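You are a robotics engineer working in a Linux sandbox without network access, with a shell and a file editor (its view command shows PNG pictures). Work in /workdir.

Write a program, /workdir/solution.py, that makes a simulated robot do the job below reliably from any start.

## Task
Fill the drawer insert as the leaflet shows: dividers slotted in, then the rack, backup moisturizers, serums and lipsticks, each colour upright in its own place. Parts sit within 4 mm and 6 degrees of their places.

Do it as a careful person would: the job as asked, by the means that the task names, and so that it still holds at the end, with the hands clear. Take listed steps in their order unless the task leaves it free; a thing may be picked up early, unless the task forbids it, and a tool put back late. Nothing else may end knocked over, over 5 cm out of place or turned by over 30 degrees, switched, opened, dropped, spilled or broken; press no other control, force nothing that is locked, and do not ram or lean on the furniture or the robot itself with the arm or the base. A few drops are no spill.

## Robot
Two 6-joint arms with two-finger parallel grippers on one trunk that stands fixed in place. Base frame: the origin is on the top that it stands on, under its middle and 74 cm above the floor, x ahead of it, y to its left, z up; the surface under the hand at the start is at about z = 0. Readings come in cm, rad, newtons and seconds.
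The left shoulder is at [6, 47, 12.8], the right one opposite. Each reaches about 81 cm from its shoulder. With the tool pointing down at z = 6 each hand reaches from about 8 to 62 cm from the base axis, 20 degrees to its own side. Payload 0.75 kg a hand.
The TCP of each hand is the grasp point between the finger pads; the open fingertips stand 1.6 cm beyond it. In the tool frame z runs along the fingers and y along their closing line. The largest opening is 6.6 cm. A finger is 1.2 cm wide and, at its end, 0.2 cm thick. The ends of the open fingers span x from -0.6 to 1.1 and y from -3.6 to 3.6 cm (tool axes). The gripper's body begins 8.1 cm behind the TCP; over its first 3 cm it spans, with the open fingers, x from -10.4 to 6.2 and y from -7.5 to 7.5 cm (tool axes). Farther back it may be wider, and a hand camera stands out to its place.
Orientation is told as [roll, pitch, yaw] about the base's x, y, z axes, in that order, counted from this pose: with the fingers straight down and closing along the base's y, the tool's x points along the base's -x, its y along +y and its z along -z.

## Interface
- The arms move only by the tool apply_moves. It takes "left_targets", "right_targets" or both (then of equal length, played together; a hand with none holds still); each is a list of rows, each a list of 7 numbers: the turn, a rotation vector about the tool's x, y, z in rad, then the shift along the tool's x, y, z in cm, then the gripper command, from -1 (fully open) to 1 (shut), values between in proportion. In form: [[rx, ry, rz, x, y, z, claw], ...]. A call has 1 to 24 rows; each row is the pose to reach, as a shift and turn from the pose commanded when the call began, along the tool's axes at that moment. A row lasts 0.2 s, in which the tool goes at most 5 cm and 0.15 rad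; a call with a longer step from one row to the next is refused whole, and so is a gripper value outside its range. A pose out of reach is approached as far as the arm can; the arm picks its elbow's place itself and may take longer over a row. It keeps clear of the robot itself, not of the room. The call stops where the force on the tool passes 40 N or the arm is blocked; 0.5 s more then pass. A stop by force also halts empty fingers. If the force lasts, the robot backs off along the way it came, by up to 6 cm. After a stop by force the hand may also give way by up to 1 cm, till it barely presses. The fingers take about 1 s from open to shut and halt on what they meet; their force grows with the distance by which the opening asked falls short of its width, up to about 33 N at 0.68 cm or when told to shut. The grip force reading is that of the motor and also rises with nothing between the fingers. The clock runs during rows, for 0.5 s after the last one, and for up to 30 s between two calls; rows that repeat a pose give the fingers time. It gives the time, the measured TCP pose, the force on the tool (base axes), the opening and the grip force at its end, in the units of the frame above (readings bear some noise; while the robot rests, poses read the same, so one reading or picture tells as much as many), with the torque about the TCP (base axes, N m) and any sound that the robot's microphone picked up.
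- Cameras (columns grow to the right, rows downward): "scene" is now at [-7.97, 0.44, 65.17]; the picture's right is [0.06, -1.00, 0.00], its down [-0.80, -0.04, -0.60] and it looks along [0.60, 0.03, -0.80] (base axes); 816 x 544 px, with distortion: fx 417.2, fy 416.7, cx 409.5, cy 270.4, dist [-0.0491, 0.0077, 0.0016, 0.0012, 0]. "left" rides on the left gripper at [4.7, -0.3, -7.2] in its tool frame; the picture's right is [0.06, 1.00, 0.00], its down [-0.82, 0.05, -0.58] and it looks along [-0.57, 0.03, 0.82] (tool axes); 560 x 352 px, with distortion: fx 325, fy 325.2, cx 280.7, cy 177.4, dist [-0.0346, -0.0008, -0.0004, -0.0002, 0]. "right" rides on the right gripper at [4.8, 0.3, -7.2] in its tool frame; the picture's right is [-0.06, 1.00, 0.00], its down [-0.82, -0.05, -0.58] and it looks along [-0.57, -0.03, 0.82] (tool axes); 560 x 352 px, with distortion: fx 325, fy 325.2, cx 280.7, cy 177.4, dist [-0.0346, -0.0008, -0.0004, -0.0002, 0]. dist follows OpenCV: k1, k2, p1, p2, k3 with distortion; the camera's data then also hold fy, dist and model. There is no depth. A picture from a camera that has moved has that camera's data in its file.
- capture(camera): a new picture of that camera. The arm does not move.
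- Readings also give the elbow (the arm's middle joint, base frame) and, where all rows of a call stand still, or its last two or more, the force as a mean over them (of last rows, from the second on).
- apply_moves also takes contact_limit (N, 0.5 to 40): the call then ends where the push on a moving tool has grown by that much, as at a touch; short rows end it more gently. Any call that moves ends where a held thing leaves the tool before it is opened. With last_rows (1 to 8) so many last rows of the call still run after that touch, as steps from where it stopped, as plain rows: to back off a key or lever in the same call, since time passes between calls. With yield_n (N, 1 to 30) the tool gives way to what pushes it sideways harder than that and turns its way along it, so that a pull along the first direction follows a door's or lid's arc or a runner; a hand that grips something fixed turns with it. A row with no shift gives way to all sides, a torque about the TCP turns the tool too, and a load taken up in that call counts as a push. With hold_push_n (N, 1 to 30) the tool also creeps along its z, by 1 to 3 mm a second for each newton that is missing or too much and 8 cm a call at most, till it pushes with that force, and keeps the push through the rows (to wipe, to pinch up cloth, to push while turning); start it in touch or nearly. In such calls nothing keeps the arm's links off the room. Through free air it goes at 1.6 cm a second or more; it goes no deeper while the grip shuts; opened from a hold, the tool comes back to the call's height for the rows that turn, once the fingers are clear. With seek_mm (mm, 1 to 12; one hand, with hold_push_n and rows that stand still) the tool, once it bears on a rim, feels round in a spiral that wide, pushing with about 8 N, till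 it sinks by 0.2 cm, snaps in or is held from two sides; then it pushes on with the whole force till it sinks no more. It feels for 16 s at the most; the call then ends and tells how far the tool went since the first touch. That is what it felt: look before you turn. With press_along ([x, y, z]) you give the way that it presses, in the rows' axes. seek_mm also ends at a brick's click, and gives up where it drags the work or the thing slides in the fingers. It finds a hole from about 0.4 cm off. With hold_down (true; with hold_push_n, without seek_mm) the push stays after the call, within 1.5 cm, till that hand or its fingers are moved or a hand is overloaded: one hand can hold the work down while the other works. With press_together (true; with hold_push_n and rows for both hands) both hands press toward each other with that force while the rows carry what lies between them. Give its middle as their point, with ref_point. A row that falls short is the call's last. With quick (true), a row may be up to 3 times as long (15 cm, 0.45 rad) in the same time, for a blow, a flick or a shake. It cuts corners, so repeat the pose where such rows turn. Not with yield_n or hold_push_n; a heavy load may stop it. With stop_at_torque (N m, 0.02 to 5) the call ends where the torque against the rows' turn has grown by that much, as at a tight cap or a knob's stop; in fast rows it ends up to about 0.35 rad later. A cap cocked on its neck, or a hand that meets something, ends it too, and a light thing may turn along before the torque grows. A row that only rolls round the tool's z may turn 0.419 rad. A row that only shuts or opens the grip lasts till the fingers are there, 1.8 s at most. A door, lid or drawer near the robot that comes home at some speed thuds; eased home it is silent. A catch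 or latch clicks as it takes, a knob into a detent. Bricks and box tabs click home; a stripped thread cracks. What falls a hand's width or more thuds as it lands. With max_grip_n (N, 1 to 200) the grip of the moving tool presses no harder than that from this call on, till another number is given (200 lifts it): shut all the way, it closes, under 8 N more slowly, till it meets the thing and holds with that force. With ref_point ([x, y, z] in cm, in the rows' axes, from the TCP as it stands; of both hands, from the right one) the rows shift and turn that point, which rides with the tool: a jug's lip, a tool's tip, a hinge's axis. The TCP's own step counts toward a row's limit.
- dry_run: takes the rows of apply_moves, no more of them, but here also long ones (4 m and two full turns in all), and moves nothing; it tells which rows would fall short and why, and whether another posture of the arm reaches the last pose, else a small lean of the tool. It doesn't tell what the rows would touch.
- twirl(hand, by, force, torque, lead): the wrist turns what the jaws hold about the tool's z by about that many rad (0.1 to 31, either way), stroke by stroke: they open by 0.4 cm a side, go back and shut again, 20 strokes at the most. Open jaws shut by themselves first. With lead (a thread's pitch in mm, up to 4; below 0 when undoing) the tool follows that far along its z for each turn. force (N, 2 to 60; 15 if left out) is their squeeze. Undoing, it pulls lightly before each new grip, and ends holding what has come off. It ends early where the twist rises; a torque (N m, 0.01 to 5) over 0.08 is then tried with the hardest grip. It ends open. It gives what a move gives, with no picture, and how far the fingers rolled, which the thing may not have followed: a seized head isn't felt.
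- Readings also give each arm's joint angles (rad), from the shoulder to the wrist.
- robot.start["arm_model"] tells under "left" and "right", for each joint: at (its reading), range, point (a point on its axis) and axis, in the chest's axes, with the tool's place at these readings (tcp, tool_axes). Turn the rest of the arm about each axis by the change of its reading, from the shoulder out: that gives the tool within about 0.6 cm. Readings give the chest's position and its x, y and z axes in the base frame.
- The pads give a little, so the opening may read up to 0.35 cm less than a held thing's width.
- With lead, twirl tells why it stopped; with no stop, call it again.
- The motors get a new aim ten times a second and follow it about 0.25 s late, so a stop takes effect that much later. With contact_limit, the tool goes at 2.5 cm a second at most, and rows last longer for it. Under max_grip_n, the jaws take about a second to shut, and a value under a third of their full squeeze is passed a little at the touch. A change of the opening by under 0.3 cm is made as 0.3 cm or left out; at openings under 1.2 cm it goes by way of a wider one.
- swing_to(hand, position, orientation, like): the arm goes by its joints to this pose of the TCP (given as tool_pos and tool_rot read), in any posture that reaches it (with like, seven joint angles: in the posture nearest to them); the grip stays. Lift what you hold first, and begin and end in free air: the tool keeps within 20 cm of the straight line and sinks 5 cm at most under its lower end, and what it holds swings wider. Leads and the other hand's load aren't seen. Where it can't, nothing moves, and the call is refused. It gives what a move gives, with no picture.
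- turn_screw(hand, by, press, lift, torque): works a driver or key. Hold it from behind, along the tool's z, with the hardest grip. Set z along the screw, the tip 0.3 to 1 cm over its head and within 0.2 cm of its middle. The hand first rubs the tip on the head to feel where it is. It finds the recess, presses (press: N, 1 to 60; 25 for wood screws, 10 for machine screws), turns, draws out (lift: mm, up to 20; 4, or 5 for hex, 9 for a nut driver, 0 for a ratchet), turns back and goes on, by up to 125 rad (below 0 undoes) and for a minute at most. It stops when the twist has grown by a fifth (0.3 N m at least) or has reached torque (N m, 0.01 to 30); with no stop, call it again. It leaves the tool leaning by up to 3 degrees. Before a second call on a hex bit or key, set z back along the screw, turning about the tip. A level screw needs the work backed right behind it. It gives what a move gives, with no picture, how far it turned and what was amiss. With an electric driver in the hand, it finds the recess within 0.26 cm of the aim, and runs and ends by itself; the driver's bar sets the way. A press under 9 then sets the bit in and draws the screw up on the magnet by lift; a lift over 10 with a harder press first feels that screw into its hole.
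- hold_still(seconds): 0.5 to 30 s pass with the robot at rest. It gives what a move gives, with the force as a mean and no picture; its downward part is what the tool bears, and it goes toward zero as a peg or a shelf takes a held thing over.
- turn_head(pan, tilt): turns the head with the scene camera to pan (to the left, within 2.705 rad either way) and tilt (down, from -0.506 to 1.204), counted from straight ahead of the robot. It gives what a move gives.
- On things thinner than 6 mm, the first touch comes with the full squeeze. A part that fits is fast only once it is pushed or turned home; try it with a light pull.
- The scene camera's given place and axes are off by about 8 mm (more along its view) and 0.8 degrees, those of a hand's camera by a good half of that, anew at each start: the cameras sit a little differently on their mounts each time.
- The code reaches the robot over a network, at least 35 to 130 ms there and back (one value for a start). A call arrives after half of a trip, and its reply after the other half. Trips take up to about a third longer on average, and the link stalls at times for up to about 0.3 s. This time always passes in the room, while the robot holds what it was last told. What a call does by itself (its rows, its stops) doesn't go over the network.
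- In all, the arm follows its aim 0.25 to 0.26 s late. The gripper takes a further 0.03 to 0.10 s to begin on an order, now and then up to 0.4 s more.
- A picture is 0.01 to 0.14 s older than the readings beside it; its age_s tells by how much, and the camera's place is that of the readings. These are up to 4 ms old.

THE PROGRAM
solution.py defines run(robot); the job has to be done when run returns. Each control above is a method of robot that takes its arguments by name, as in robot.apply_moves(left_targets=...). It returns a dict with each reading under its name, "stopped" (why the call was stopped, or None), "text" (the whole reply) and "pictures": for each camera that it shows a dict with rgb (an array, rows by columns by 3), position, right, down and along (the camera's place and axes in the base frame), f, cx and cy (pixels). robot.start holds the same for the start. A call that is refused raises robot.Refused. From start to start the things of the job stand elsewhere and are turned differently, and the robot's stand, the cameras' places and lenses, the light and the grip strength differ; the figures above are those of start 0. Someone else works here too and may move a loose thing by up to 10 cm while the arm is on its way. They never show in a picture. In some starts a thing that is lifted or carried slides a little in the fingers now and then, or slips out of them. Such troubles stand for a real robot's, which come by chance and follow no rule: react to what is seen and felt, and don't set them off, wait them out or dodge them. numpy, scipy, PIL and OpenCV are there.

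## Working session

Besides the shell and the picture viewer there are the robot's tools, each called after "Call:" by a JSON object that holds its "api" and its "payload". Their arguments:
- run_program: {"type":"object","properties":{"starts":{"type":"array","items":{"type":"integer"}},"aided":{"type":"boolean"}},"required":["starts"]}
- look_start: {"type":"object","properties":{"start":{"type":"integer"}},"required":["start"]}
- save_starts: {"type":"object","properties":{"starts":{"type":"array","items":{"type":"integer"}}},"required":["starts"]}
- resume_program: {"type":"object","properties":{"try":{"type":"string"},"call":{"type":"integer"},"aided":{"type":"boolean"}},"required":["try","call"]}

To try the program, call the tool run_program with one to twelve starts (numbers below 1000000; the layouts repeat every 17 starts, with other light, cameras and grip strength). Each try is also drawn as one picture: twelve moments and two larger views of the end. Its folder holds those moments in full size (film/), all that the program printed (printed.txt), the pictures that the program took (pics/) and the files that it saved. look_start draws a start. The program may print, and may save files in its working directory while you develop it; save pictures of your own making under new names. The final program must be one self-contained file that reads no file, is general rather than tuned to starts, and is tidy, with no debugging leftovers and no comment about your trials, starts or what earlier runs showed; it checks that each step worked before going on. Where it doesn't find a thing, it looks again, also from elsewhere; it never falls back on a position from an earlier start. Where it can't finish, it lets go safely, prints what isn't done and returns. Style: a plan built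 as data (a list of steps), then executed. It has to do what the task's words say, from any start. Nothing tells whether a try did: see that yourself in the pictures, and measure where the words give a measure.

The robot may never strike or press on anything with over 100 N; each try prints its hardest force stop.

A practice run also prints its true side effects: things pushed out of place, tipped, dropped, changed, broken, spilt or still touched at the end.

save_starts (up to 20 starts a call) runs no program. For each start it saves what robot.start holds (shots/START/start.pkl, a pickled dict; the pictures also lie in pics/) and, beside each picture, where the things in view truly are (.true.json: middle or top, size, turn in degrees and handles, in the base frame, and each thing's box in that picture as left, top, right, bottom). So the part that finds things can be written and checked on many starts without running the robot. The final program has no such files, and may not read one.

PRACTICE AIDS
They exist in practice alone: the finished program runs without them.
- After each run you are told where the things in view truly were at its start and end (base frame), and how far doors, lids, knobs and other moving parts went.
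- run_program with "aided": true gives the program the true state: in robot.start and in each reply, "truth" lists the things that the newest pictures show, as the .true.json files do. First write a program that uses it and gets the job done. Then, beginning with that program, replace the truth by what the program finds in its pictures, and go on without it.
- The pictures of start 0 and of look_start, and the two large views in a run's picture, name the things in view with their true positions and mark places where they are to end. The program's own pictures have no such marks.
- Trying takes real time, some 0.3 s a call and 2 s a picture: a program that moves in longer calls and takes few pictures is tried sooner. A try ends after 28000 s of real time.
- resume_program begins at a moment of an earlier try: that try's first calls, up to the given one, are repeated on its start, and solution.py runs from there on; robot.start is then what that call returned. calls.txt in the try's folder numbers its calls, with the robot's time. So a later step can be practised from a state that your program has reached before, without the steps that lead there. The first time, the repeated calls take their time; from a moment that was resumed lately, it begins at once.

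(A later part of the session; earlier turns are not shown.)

```bash
cd /workdir; cat src/i_motion.py src/j_survey.py dev/build.py dev/debug.py dev/replay.py dev/t22.py dev/x_survey.py dev/lib.py dev/all22.sh
```

```text
# ----------------------------------------------------------------------------
# Getting about without touching anything
# ----------------------------------------------------------------------------

TALLEST = 11.0
ARM_GAP = 3.5
WRIST_REACH = 59.3
ELBOW_ROOM = 5.0


class Obstacles:
    """Distances from points to the things that stand around. Where one is missing, it may be anywhere."""

    def __init__(self, world, without=()):
        points = world.skins(without)
        self.world, self.tree, self.top = world, cKDTree(points), points[:, 2].max()
        self.fixed = cKDTree(np.concatenate([apply(T, shape.skin(1.0)) for shape, T in world.fixtures()]))

    def clearance(self, points, most=2.5):
        near = points[points[:, 2] < self.top + most]
        distances = [self.tree.query(near, distance_upper_bound=most)[0],
                     self.fixed.query(points, distance_upper_bound=most + 0.5)[0] - 0.3,
                     [most, self.world.wall - points[:, 1].max()]]
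        return float(np.concatenate(distances).min())

    def headroom(self, points):
        """How far the points are above the ground, or above all that may stand there unseen."""
        if self.world.unexplored:
            return float(points[:, 2].min() - TALLEST)
        low = points[points[:, 2] < points[:, 2].min() + 2.0]
        return float(np.min(low[:, 2] - self.world.ground(low[:, :2])))


def elbow_excess(world, arm, q):
    """By how much the upper arm leans back too far towards the wall."""
    room = world.wall - ELBOW_ROOM - SHOULDERS[arm.side][1]
    return max(0.0, -np.arcsin(min(1.0, room / (UPPER_ARM[2] * max(-np.sin(q[0]), 0.01)))) - q[1])


def off_wall(world, arm, q):
    return q + elbow_excess(world, arm, q) * np.array([0, 1, -1, 0, 0, 0])


def reachable(world, arm, q, margin=0.03):
    return leeway(q) > margin and q[2] < 2.8 and not elbow_excess(world, arm, q)


def raised(arm, q, rise):
    """The joints for the tool that much higher; it gives way towards the shoulder where the reach ends."""
    T = shifted(arm.tool_at(q), rise * UP)
    w = T[:3, 3] - WRIST * T[:3, 2] - SHOULDERS[arm.side]
    reach = max(WRIST_REACH, norm(w - rise * UP))
    excess = max(0.0, np.hypot(w[0], w[1]) - np.sqrt(max(reach ** 2 - w[2] ** 2, 1.0)))
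    return np.clip(arm.solve(shifted(T, -excess * unit(w * [1, 1, 0]))), JOINT_LOW, JOINT_HIGH)


def moving_points(arm, q):
    """Points on the arm and on what it holds."""
    points = [arm.skin(q)]
    if arm.load is not None:
        points.append(apply(arm.tool_at(q) @ arm.load.local, arm.load.shape.skin(0.6)))
    return np.concatenate(points)


def arm_distance(world, arm, qs, other_q=None):
    """How near an arm comes to the other one along a path."""
    other = world.other(arm)
    other_q = other.q if other_q is None else other_q
    tree = cKDTree(np.r_[other.skin(other_q, whole=True), moving_points(other, other_q)][::2])
    return min(tree.query(np.r_[arm.skin(q, whole=True), moving_points(arm, q)][::3], distance_upper_bound=12.0)[0].min() for q in qs)


def route(world, arm, goal):
    """The lowest clear path to these joints: straight up, across by the joints, and straight down."""
    obstacles = Obstacles(world)

    def room(q):
        points = moving_points(arm, q)
        return min(obstacles.clearance(points), obstacles.headroom(points))

    def climb(q, level):
        rise = level - moving_points(arm, q)[:, 2].min()
        return [q] + [off_wall(world, arm, raised(arm, q, rise * t)) for t in eased(int(rise / 3.0 + 2.0)) if rise > 0.5]

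    for level in (0.0, 5.0, 7.5, 10.0, 13.0, 16.0, 20.0, 25.0, 31.0):
        up, down = climb(arm.q, level), climb(goal, level)
        across = [up[-1]] + [off_wall(world, arm, q) for q in arm.sweep(down[-1], up[-1])]
        probes = [(a + b) / 2 for a, b in zip(across, across[1:])] + across
        if all(room(q) > 1.8 for q in probes) and all(room(q) > min(room(way[0]) - 0.2, 1.0) for way in (up, down) for q in way):
            return up[1:] + (across if len(up) > 1 else across[1:]) + (down[::-1] if len(down) > 1 else [])
    raise Trouble(f'no clear way for the {arm.side} arm')


def travel(world, arm, goal):
    """Takes an arm to these joints; the other one makes way first if it has to."""
    path = route(world, arm, goal)
    other = world.other(arm)
    if arm_distance(world, arm, path) < ARM_GAP and norm(other.q - rest_joints(other)) > 0.2:
        rest(world, other)
    if arm_distance(world, arm, path) < 0.5 * ARM_GAP:
        raise Trouble('the arms are in the way of each other')
    arm.follow(path, learn=0.7)


def outward(arm, p, lean=0.0, turn=0.0):
    """A tool pose that faces away from the shoulder, with the fingers leaning outward."""
    return pose(p, rot_z(heading(p - SHOULDERS[arm.side]) + turn) @ rot_y(-lean) @ TOOL_DOWN)


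def rest_joints(arm):
    return backward(arm.side, outward(arm, SHOULDERS[arm.side] * [1.0, 0.9, 0.0] + [17.0, 0.0, 28.0]))


def rest(world, arm):
    if norm(arm.q - rest_joints(arm)) > 0.2:
        arm.follow(route(world, arm, rest_joints(arm)), learn=0.7)


def viewpoints(world, arm, target, distance, tilt, turn):
    """Joints at which the hand's camera looks at a point, about so far tilted from straight down."""
    obstacles, target = Obstacles(world), np.asarray(target, float)
    for more, share in product((0.0, 0.15, 0.3), (1.0, 0.6)):
        R = outward(arm, target, tilt + more - angle_between(arm.camera.local[:3, 2], UP), turn * share)[:3, :3]
        camera = pose(R=R) @ arm.camera.local
        for reach in distance * np.array([1.0, 1.1, 0.9, 1.2, 1.35]):
            q = arm.solve(pose(target - reach * camera[:3, 2] - camera[:3, 3], R))
            if reachable(world, arm, q, 0.05):
                points = arm.skin(q)
                if obstacles.headroom(points) > 2.0 and obstacles.clearance(points, 4.0) >= 4.0:
                    yield q
# ----------------------------------------------------------------------------
# Getting to know the arms and the table
# ----------------------------------------------------------------------------

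HEAD_TILT = 0.95
LANDMARKS = ('mat', 'insert', 'long holder', 'long divider')

# Views for the left arm, mirrored for the right one: (distance, tilt, turn) and (x, y) of what is looked at.
INSERT_VIEWS = ((32.0, 0.6, 0.0), (32.0, 0.7, 0.7), (34.0, 0.85, -0.5))
TABLE_VIEWS = (((42.0, 22.0), (32.0, 0.6, -0.7)), ((36.0, 40.0), (36.0, 0.3, 0.3)), ((20.0, 14.0), (36.0, 0.5, 0.0)))
FURTHER_VIEWS = (((40.0, 46.0), (30.0, 0.25, -0.8)), ((26.0, 30.0), (30.0, 0.2, 1.0)), ((14.0, 24.0), (30.0, 0.3, 0.0)),
                 ((46.0, 14.0), (30.0, 0.3, 0.3)))


def look_from(world, arm, target, how):
    """Takes a picture of a point with the hand's camera, if the arm can."""
    distance, tilt, turn = how
    q = next(viewpoints(world, arm, target, distance, tilt, turn * np.sign(SHOULDERS[arm.side][1])), None)
    note('VIEWPOINT', arm.side, np.array(target), how, q)  #DBG
    if q is None:
        return []
    travel(world, arm, q)
    return world.look(arm.side)


def look_around(world, arm, stations):
    views = []
    for (x, y), how in stations:
        views += look_from(world, arm, (x, y * np.sign(SHOULDERS[arm.side][1]), 2.0), how)
    rest(world, arm)
    return views


def calibrate(world, arm):
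    """Learns where the camera sits on the hand from the fingers, and where the arm truly is from the insert."""
    seen = []
    for how in INSERT_VIEWS:
        views = look_from(world, arm, world.insert.middle + SHOULDERS[arm.side] * [0.0, 0.1, 0.0], how)
        if views and not seen:
            for gap in (4.3, 2.3, FULL_GAP):
                arm.set_gap(gap)
                views = world.look(arm.side)
                fit = world.fit(views, arm.fingers.values())
                note('FINGERS', arm.side, fit.support())  #DBG
        if views:
            fit = world.fit(views, world.known([world.mat]), 4, 3 if seen else 12)
            note('SEARCH', 'CALIBRATE', arm.side, *fit.support(), norm(fit.moved), arm.joints.local)  #DBG
            seen += views
    return seen


def survey(world):
    for arm in world.arms.values():
        rest(world, arm)
    world.aim_head(0.0, HEAD_TILT)
    world.find([thing for thing in world.things.values() if thing.kind in LANDMARKS], world.look('scene'))
    close, views = [], []
    for arm in world.arms.values():
        close += calibrate(world, arm)
        views += look_around(world, arm, TABLE_VIEWS)
    world.check_way_round(world.insert, close)
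    views += world.look('scene')
    world.fit_mat(views, world.mat.T)
    missing = world.find([thing for thing in world.things.values() if not thing.found], views)
    for thing in world.of_kind('short divider'):
        world.fit(close, [thing])
        world.check_way_round(thing, close + views)
    return missing
"""build.py [final | experiment.py]"""
import glob,sys,ast
s=''.join(open(f).read().rstrip('\n')+'\n\n\n' for f in sorted(glob.glob('/workdir/src/*.py'))).rstrip('\n')+'\n'
if sys.argv[1:]==['final']: s=''.join(l for l in s.splitlines(True) if not l.rstrip().endswith('#DBG'))
else: s+=''.join('\n'+open(f).read() for f in sys.argv[1:])+'\n'+open('/workdir/dev/debug.py').read()
ast.parse(s);open('/workdir/solution.py','w').write(s);print(len(s.splitlines()),'lines')
import pickle as _pickle, time as _time
_LOG=[None];_REC=[None]
def note(*a):
    if _LOG[0] is None: _LOG[0]=open('notes.txt','w')
    with np.printoptions(precision=3,suppress=True,linewidth=200):
        print(f'[{_REC[0].n}]',*[round(x,3) if isinstance(x,float) else x for x in a if not(isinstance(x,str) and '_tool_pos' in x)],file=_LOG[0],flush=True)
class Recorder:
    def __init__(s,robot):
        s.r=robot;s.Refused=robot.Refused;s.start=robot.start;s.f=open('replies.pkl','wb');s.n=0;s.keep('start',{},robot.start)
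    def keep(s,name,kw,reply):
        r=dict(reply);r['pictures']={c:{k:v for k,v in p.items() if k!='rgb'} for c,p in (reply.get('pictures') or {}).items()}
        _pickle.dump((name,kw,r),s.f);s.f.flush()
    def __getattr__(s,name):
        def call(**kw):
            s.n+=1
            try: reply=getattr(s.r,name)(**kw)
            except s.Refused as e:
                s.keep(name,kw,dict(refused=str(e)));raise
            s.keep(name,kw,reply);return reply
        return call
_run=run
def run(robot):
    _REC[0]=Recorder(robot)
    _run(_REC[0])
exec(open('/workdir/dev/t18.py').read())
class Replay:
    """feeds the pictures of a try, in order, to a world that doesn't move"""
    def __init__(s,run):
        s.t=Try(run);s.n=0;s.start=s.t.reply(0);s.world=None
    def capture(s,camera):
        while True:
            s.n+=1;name,kw,r=s.t.calls[s.n]
            if name=='apply_moves' and 'refused' not in r:
                for side in SHOULDERS:
                    if side+'_targets' in kw: s.world.arms[side].read(r)
            if name=='capture' and kw['camera']==camera: return s.t.reply(s.n)
    def __getattr__(s,name): return lambda **kw:None
def offline(run):
    global travel,rest
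    travel=lambda *a,**k:None;rest=lambda *a,**k:None;Arm._send=lambda *a,**k:None
    r=Replay(run);W=World(r);r.world=W;return W
exec(open('/workdir/dev/replay.py').read())
ims=[]
for run in sys.argv[1:]:
    n=int(run.split('start')[1])%17;log.clear();t=time.time()
    W=offline(run);kept=[]
    L=World.look
    def look(s,*c):
        v=L(s,*c);kept.extend(v);return v
    World.look=look
    survey(W);World.look=L
    print(run[4:],round(time.time()-t),(W.insert.middle-truth(n)[0]['centre']).round(1),*[f'{l[2]:.2f}/{l[4]:.0f}' for l in log if l[0]=='CALIBRATE'],'|',' | '.join(compare(W,n)))
    open(f'/tmp/log_{run}','w').write(''.join(' '.join(str(round(x,2) if isinstance(x,float) else x) for x in l)+'\n' for l in log))
    if len(sys.argv)==2:
        vs=[v for v in kept if v.camera!='scene'];vs=vs[6:9]+vs[15:18]
        tile([render(v,W.scene(v),gamma=.7) for v in vs],3,'v/a.png');cv2.imwrite('v/b.png',render(kept[-1],W.scene(kept[-1]),gamma=.7))
def run(robot):
    world=World(robot);t=_time.process_time()
    print('missing',[t.name for t in survey(world)],round(_time.process_time()-t))
import glob,os,pickle,sys,time,json
sys.path.insert(0,'/workdir/dev')
for _f in sorted(glob.glob('/workdir/src/*.py')): exec(compile(open(_f).read(),_f,'exec'))
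np.set_printoptions(precision=3,suppress=True,linewidth=170)
def draw(view,edges,scale=2,flip=None,crop=None,gamma=1):
    im=np.ascontiguousarray((255*(np.clip(view.rgb[...,::-1],0,255)/255)**gamma).astype(np.uint8))
    im=cv2.resize(im,None,fx=scale,fy=scale,interpolation=cv2.INTER_CUBIC)
    for e in edges:
        if e.view is not view: continue
        px=view.project(apply(e.thing.T,e.points))[0]; s=e.support() if hasattr(e,'weight') else np.ones(len(px))
        for p,k in zip(px,s):
            cv2.circle(im,tuple(int(v) for v in np.round(((p+.5)*scale-.5)*16)),10 if scale<3 else 18,(0,255,0) if k>.4 else (0,0,255),-1,cv2.LINE_AA,4)
    if crop is not None: im=im[int(crop[1]*scale):int(crop[3]*scale),int(crop[0]*scale):int(crop[2]*scale)]
    if view.size[0]<600 if flip is None else flip: im=im[::-1,::-1]
    return np.ascontiguousarray(im)
def render(view,scene,scale=1,alpha=.5,flip=None,gamma=1):
    """picture with the outlines of the rendered models"""
    W,H=(view.size*scale).astype(int);px=(np.stack(np.meshgrid(np.arange(W),np.arange(H)),-1).reshape(-1,2)+.5)/scale-.5
    r=[cast(scene,view.T[:3,3],view.rays(c)) for c in np.array_split(px,max(1,len(px)//30000))]
    d,m,n,o=[np.concatenate(x) for x in zip(*r)];lab=(o*64+m).reshape(H,W);n=n.reshape(H,W,3)
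    ed=np.zeros((H,W),bool)
    ed[1:]|=(lab[1:]!=lab[:-1])|(np.sum(n[1:]*n[:-1],2)<.6);ed[:,1:]|=(lab[:,1:]!=lab[:,:-1])|(np.sum(n[:,1:]*n[:,:-1],2)<.6)
    im=draw(view,[],scale,False,None,gamma)[:H,:W];im[ed]=im[ed]*(1-alpha)+np.array([0,255,0])*alpha
    if view.size[0]<600 if flip is None else flip: im=im[::-1,::-1]
    return np.ascontiguousarray(im)
def tile(ims,cols,out):
    ims=list(ims);H=max(i.shape[0] for i in ims);W=max(i.shape[1] for i in ims)
    ims=[np.pad(i,((0,H-i.shape[0]),(0,W-i.shape[1]),(0,0))) for i in ims]
    while len(ims)%cols: ims.append(ims[0]*0)
    cv2.imwrite(out,np.vstack([np.hstack(ims[i:i+cols]) for i in range(0,len(ims),cols)]))
def bundle(P,sig,build,items,iters=8,widths=(3,2.5,2,1.5,1.2,1,.8,.8),step=4):
    """Fits shape parameters. build(P)->{key:Shape}; items: (beliefs, [(view,thing)], scene()); things carry .key"""
    P0=dict(P);keys=[k for k in P if sig.get(k,.3)>0];n=len(keys)
    Ls=[]
    for B,_,_ in items:
        w,V=np.linalg.eigh(B.cov);Ls.append([V[:,w>1e-10]*np.sqrt(w[w>1e-10]),np.zeros((w>1e-10).sum())])
    for it in range(iters):
        w=widths[min(it,len(widths)-1)]
        S=build(P); D=[build({**P,k:P[k]+1e-5}) for k in keys]
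        A=np.diag([1/sig.get(k,.3)**2 for k in keys]);b=A@np.array([P0[k]-P[k] for k in keys]);back=[];sup=[]
        for (B,pairs,scene),Lu in zip(items,Ls):
            L,u=Lu;H=np.eye(len(u));g=-u.copy();C=np.zeros((len(u),n))
            for f in B.frames:
                if getattr(f,'key',None) in S: f.shape=S[f.key]
            for v,th in pairs:
                e=Edges(v,th,scene(v),step)
                if len(e)<5: continue
                e.search(int(3*w+2)); miss=e.misses();Jt,Jc=e.slopes(); J=(Jt@th.jacobian()+Jc@v.frame.jacobian())@L
                Jp=np.zeros((len(e),n))
                if getattr(th,'key',None) in S:
                  eye=apply(inverse(th.T),v.T[:3,3]);base=th.shape.outline(eye)[0]
                  for k,Sk in enumerate(D):
                    o=Sk[th.key].outline(eye)[0]
                    if len(o)==len(base): Jp[:,k]=np.sum(((o-base)[e.index]/1e-5)@th.T[:3,:3].T*Jt[:,:3],1)
                  sup.append(e.support().mean())
                Jp[np.abs(Jp)>1e3]=0
                p=e.weight*np.exp(-.5*(miss/w)**2);p/=p.sum(1,keepdims=True)+OUTLIER
                W=p.sum(1)[:,None];r=(p*miss).sum(1)
                H+=(J*W).T@J;g+=J.T@r;C+=(J*W).T@Jp;A+=(Jp*W).T@Jp;b+=Jp.T@r
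            Hi=np.linalg.inv(H);A-=C.T@Hi@C;b-=C.T@Hi@g;back.append((B,Lu,Hi,g,C))
        d=np.linalg.solve(A,b)*1.2
        for k,x in zip(keys,d): P[k]+=x
        for B,Lu,Hi,g,C in back: du=Hi@(g-C@d);Lu[1]+=du;B.correct(Lu[0]@du)
    S=build(P)
    for B,_,_ in items:
        for f in B.frames:
            if getattr(f,'key',None) in S: f.shape=S[f.key]
    print('support',round(np.mean(sup),3),{k:round(float(P[k]),3) for k in keys})
    return P
def note(*a): pass
class Try:
    """the recorded calls of a try; reply(n) has its pictures loaded"""
    def __init__(s,run):
        s.dir=glob.glob(f'/workdir/runs/{run}/')[0];s.calls=[]
        with open(s.dir+'replies.pkl','rb') as f:
            try:
                while 1: s.calls.append(pickle.load(f))
            except (EOFError,pickle.UnpicklingError): pass
        files=sorted(glob.glob(s.dir+'pics/*.png'),key=lambda f:int(os.path.basename(f).split('_')[0]));s.files={}
        for c in('left','right','scene'):
            mine=[f for f in files if f.endswith(c+'.png')];want=[n for n,k in enumerate(s.calls) if c in k[2].get('pictures',{})]
            s.files.update({(n,c):f for n,f in zip(want,mine)})
    def reply(s,n):
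        r=dict(s.calls[n][2])
        r['pictures']={c:dict(p,rgb=cv2.imread(s.files[n,c])[...,::-1].copy()) for c,p in r.get('pictures',{}).items()}
        return r
    def pics(s):
        return [(int(w[0][1:-1]),w[2],w[3]) for w in map(str.split,open(s.dir+'notes.txt')) if w[1]=='PIC']
export OMP_NUM_THREADS=1; cd /workdir
(python3 dev/t22.py 009_start{18,19,20,22,23,24,26} 008_start{0,8} > /tmp/o1 2>&1 &  python3 dev/t22.py 009_start{21,29,30,32} 008_start{10,11,14,16} >/tmp/o2 2>&1; wait; cat /tmp/o1 /tmp/o2)
```

View /workdir/start0/pics/000_scene.png

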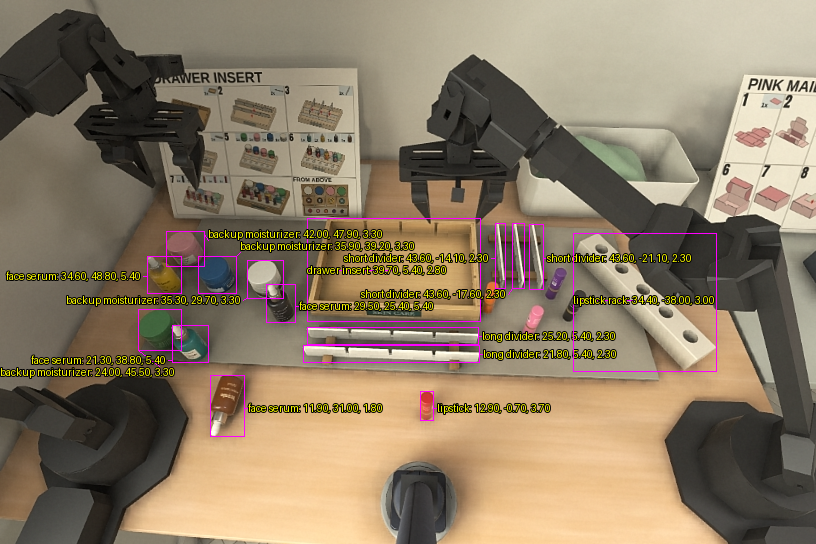

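```bash
cd /workdir; cat dev/t17.py dev/t18.py; cat shots/0/pics/000_scene.true.json | head -c 2500; ls runs/009_start22 runs/009_start22/film; cat runs/009_start22/calls.txt | head -8
```

```text
exec(open('/workdir/dev/lib.py').read())
# measures the tones of the materials next to the mat, from the true poses
def truth(n):
    t=json.load(open(f'shots/{n}/pics/000_scene.true.json'));return t if isinstance(t,list) else t['things']
SH=[insert_shape()]+[divider_shape(LONG_HALF,SHORT_GROOVES,True)]*2+[divider_shape(SHORT_HALF,SHORT_NOTCHES,False)]*3+[jar_shape(c+' jar') for c in('white','blue','pink','green')]+[serum_shape(c+' serum') for c in('brown','black','yellow','teal')]+[rack_shape(),lipstick_shape('red lipstick')]
def true_scene(n):
    tr=truth(n);dy=-5*(n in(4,15))
    sc=[Placed(s,pose((*t['centre'][:2],t['foot_top_z'][0]),rot_z(np.radians(t['yaw']+(90 if k==0 else 0))))) for k,(t,s) in enumerate(zip(tr,SH)) if t['tilt']<1]
    return sc+[Placed(mat_shape(),pose((35.9,5.45+dy,0))),Placed(holder_shape(HOLDERS['long holder']),pose((23.5,5.4+dy,.9),rot_z(np.pi/2))),Placed(holder_shape(HOLDERS['short holder']),pose((43.6,-17.6+dy,.9)))]
if __name__=='__main__':
  data={}
  for n in range(17):
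    S=pickle.load(open(f'shots/{n}/start.pkl','rb'));B=Beliefs();T,_=pickle.load(open(f'shots/{n}/cal.pkl','rb'));v=View(S['pictures']['scene'],Frame(B,None,T));parts=[]
    for side in SHOULDERS:
        T=read_pose(S,side);parts+=arm_parts(side,backward(side,T),T,6.6)
    W,H=v.size;px=np.stack(np.meshgrid(np.arange(W),np.arange(H)),-1).reshape(-1,2)
    d,m,nr,o=cast(FIXTURES+parts+true_scene(n),v.T[:3,3],v.rays(px));m=m.reshape(H,W);tn=tones(v.smooth);nz=nr[:,2].reshape(H,W)
    mat=m==MATERIAL['mat'];ref=np.median(tn[mat],0);res=tn-ref
    w=np.zeros((H,W),np.float32);val=np.zeros((H,W),np.float32)
    for name in('mat','table'):
        k=MATERIAL[name];r=res-TONES[k];ww=(m==k)*np.exp(-.5*np.sum((r/TONE_SPREADS[k]/[2,1.5,1.5])**2,2));w+=ww;val+=ww*r[...,0]
    loc=cv2.GaussianBlur(val,(0,0),30)/(cv2.GaussianBlur(w,(0,0),30)+.02);res[...,0]-=loc
    print(n,ref,end=' | ')
    for name,k in MATERIAL.items():
        mask=cv2.erode((m==k).astype(np.uint8),np.ones((3,3)))>0
        if mask.sum()>5: x=np.c_[res[mask],nz[mask]];data.setdefault(name,[]).append(x[np.random.randint(len(x),size=400)])
  print()
  for name,x in data.items():
    each=np.array([np.median(a,0) for a in x]);x=np.concatenate(x);q=np.percentile(x[:,:3],[16,50,84],axis=0);top=x[:,3]>.8
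    print(f'{name:14s}',q[1].round(2),((q[2]-q[0])/2).round(2),'between starts',each.std(0)[:3].round(2),'top/side',*[round(float(np.median(x[k,0])),2) if k.sum() else None for k in(top,~top)],'   old',TONES[MATERIAL[name]])
exec(open('/workdir/dev/t17.py').read().split("if __name__")[0])
class R:
    def __init__(s,n): s.start=pickle.load(open(f'shots/{n}/start.pkl','rb'))
    def capture(s,camera): return s.start
ims=[];log=[]
def note(*a):
    if a[0] in('SEARCH','ATTEMPT'): log.append(a[1:])
def compare(W,n):
    """names of things that are missing or off"""
    tr=truth(n);out=[];D0=(W.insert.middle-tr[0]['centre'])*[1,1,0]
    names=['insert']+['long divider']*2+['short divider']*3+[c+' jar' for c in JARS]+[c+' serum' for c in SERUMS]+['rack','red lipstick']
    for name,t in zip(names,tr):
        c=[th for th in W.known() if th.name.startswith(name)]
        if not c: out.append(name+' MISSING');continue
        th=min(c,key=lambda th:norm(th.middle-t['centre']-D0));d=th.middle-t['centre']-D0;tilt=np.degrees(angle_between(th.T[:3,2],UP))
        yaw=np.degrees(wrap(heading(th.T[:3,0])-np.radians(t['yaw']+90*(name=='insert')))) if name in('insert','short divider') else 0
        if norm(d)>LIMIT or abs(tilt-t['tilt'])>4 or abs(yaw)>2: out.append(f"{name} off {d.round(1)} tilt {tilt:.0f}/{t['tilt']} yaw {yaw:.0f}")
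    return list(dict.fromkeys(o[:52] for o in out))+[t.name+' MISSING' for t in W.things.values() if not t.found and (t.kind=='lipstick' or 'holder' in t.kind)]
LIMIT=1.2
if __name__=='__main__' and 't18' in sys.argv[0]:
  for n in map(int,sys.argv[1:]):
    W=World(R(n));W.head.reset(told_pose(W.robot.start['pictures']['scene']),HEAD_DOUBT);t=time.time();log.clear()
    vs=W.look('scene');W.find(list(W.things.values()),vs);v=vs[0]
    print(n,round(time.time()-t,1),(W.mat.T[:2,3]-(W.insert.middle-truth(n)[0]['centre'])[:2]).round(1),*compare(W,n),sep=' | ')
    if len(sys.argv)==2:
        for l in log: print(*l)
    ims.append(render(v,W.scene(v),gamma=.7)[130:460,60:790])
  tile(ims,2,'v/a.png')
{"time_s": 0.0, "things": [{"name": "drawer insert", "centre": [39.7, 5.4, 2.8], "size": [29.8, 20.6, 3.7], "yaw": -90.0, "tilt": 0, "foot_top_z": [0.9, 4.6], "box": [307, 218, 480, 321]}, {"name": "long divider", "centre": [25.2, 5.4, 2.3], "size": [28.7, 0.4, 2.8], "yaw": -90.0, "tilt": 0, "foot_top_z": [0.9, 3.7], "box": [307, 327, 478, 344]}, {"name": "long divider", "centre": [21.8, 5.4, 2.3], "size": [28.7, 0.4, 2.8], "yaw": -90.0, "tilt": 0, "foot_top_z": [0.9, 3.7], "box": [303, 345, 479, 362]}, {"name": "short divider", "centre": [43.6, -14.1, 2.3], "size": [14.1, 0.4, 2.8], "yaw": 0.0, "tilt": 0, "foot_top_z": [0.9, 3.7], "box": [495, 223, 505, 288]}, {"name": "short divider", "centre": [43.6, -17.6, 2.3], "size": [14.1, 0.4, 2.8], "yaw": 0.0, "tilt": 0, "foot_top_z": [0.9, 3.7], "box": [512, 223, 524, 288]}, {"name": "short divider", "centre": [43.6, -21.1, 2.3], "size": [14.1, 0.4, 2.8], "yaw": 0.0, "tilt": 0, "foot_top_z": [0.9, 3.7], "box": [529, 224, 543, 289]}, {"name": "backup moisturizer", "centre": [35.3, 29.7, 3.3], "size": [5.4, 5.4, 4.8], "yaw": -59.0, "tilt":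 0, "foot_top_z": [0.9, 5.7], "box": [247, 260, 283, 298]}, {"name": "backup moisturizer", "centre": [35.9, 39.2, 3.3], "size": [5.4, 5.4, 4.8], "yaw": -147.0, "tilt": 0, "foot_top_z": [0.9, 5.7], "box": [198, 256, 236, 293]}, {"name": "backup moisturizer", "centre": [42.0, 47.9, 3.3], "size": [5.4, 5.4, 4.8], "yaw": -84.0, "tilt": 0, "foot_top_z": [0.9, 5.7], "box": [166, 231, 204, 266]}, {"name": "backup moisturizer", "centre": [24.0, 45.5, 3.3], "size": [5.4, 5.4, 4.8], "yaw": 75.0, "tilt": 0, "foot_top_z": [0.9, 5.7], "box": [138, 309, 181, 350]}, {"name": "face serum", "centre": [11.9, 31.0, 1.8], "size": [3.7, 3.7, 9.0], "yaw": 88.0, "tilt": 90, "foot_top_z": [-0.8, 4.4], "box": [210, 375, 244, 436]}, {"name": "face serum", "centre": [29.5, 25.4, 5.4], "size": [3.7, 3.7, 9.0], "yaw": -83.0, "tilt": 0, "foot_top_z": [0.9, 9.9], "box": [266, 284, 295, 322]}, {"name": "face serum", "centre": [34.6, 48.8, 5.4], "size": [3.7, 3.7, 9.0], "yaw": -82.0, "tilt": 0, "foot_top_z": [0.9, 9.9], "box": [147, 256, 181, 293]}, {"name": "face serum", "centre": [21.3, 38.8, 5.4], "size": [3.7, 3.7, 9.0], "yaw": -89.0, "tilt": 0, "foot_top_z": [0.9, 9.9], "box": [172, 325, 208, 362]}, {"name": "lipstick rack", "centre": [34.4, -38.0, 3.0], "size": [27.7, 4.7, 4.2], "yaw": 30.0, "tilt": 0, "foot_top_z": [0.9, 5.1], "box": [573, 233, 716, 371]}, {"name": "lipstick", "centre": [12.9, -0.7, 3.7],runs/009_start22:
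calls.txt
film
film.png
notes.txt
pics
printed.txt
replies.pkl
solution.py

runs/009_start22/film:
00_0s.png
01_6s.png
02_8s.png
03_14s.png
04_24s.png
05_30s.png
06_37s.png
07_43s.png
08_54s.png
09_69s.png
10_72s.png
11_72s.png
1 2.2 s apply_moves
2 5.8 s apply_moves
3 6.9 s turn_head
4 7.9 s hold_still
5 8.0 s capture
6 8.0 s capture
7 12.3 s apply_moves
8 12.3 s capture
```

```bash
cd /workdir; df -h /workdir /tmp | cat; du -sh runs shots; sed -n 1,12p runs/009_start22/notes.txt | cut -c1-260; python3 - <<'E'
import pickle
f=open('runs/009_start22/replies.pkl','rb')
for i in range(3):
    n,kw,r=pickle.load(f)
print(n,list(r)); print(r['text'][:900])
E
```

```text
Filesystem      Size  Used Avail Use% Mounted on
/dev/vda        252G  2.1G   80G   3% /
/dev/vda        252G  2.1G   80G   3% /
621M	runs
60M	shots
[1] move left 8 [-0.266 -0.601  1.931 -0.002  1.806  0.003] [-0.271 -0.595  1.923 -0.007  1.799 -0.006] 6.61 [ 6.  -2.2  6.1] None
[2] move right 15 [ 0.266 -0.601  1.931  0.     1.798 -0.003] [ 0.253 -0.599  1.935  0.012  1.794 -0.011] 6.61 [4.9 1.4 6.6] None
[6] PIC scene -
[6] SEARCH mat [35.751  4.752] 0.71
[6] ATTEMPT insert [40.367  5.584  2.787] [40.353  5.547  2.757] 1.0 3.136 0.651 256 783.925
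[6] ATTEMPT insert [39.857  5.874  2.787] [39.914  5.791  2.742] 1.0 -0.033 0.652 313 779.626
[6] ATTEMPT insert [45.115  8.754  2.787] [45.143  8.853  2.779] 1.0 -1.569 0.399 227 505.583
[6] ATTEMPT insert [39.944  5.79   2.742] [40.005  5.748  2.715] 1.0 3.139 0.644 260 763.174
[6] SEARCH insert True [39.914  5.791  2.742] tilt 1 sup 0.65 n 313 gain 1.38 [344. 325. 318. 174.]
[6] ATTEMPT long holder [ 36.334 -34.575   2.3  ] [ 36.179 -34.48    2.298] 1.0 3.117 0.33 165 66.449
[6] ATTEMPT long holder [ 36.974 -30.591   2.3  ] [ 36.901 -30.52    2.125] 1.0 -2.544 0.202 133 60.306
[6] ATTEMPT long holder [23.643  6.321  2.3  ] [23.688  6.234  2.299] 1.0 1.546 0.866 205 63.774
apply_moves ['stopped', 'text', 'time', 'left_tool_pos', 'left_tool_rot', 'left_ft_force', 'left_moment', 'left_finger_gap', 'left_grip_force', 'left_joint angles', 'left_elbow', 'right_tool_pos', 'right_tool_rot', 'right_ft_force', 'right_moment', 'right_finger_gap', 'right_grip_force', 'right_joint angles', 'right_elbow', "right joints allow a turn about the tool's z of", 'chest position', 'chest axes', 'head pan, tilt', 'pictures']
time: 5.8
left_tool_pos: [22.81, 42.21, 28.12]
left_tool_rot: [-0.007, -0.01, -0.267]
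left_ft_force: [6.2, -2.2, 4.4]
left_moment: [-0.12, -0.23, -0.03]
left_finger_gap: 6.61
left_grip_force: 0.0
left_joint angles: [0.271, -0.595, 0.0, 1.927, 0.007, 1.799, 0.003]
left_elbow: [-5.4, 50.18, 40.98]
right_tool_pos: [22.79, -42.41, 27.96]
right_tool_rot: [0.012, -0.012, 0.267]
right_ft_force: [4.9, 1.4, 6.6]
right_moment: [-0.01, 0.39, 0.03]
right_finger_gap: 6.61
right_grip_force: 0.2
right_joint angles: [0.253, -0.599, 0.0, 1.936, 0.012, 1.794, -0.01]
right_elbow: [-5.6, -49.99, 40.87]
right joints allow a turn about the tool's z of: [2.967, -2.967]
chest position: [0.02, -0.02, 12.81]
chest axes: [[1.0, 0.0, 0.0], [0.0, 1.0, 0.0], [0.0, 0.0, 1.0]]
head pan, tilt: [-0.012, 0.796]
```

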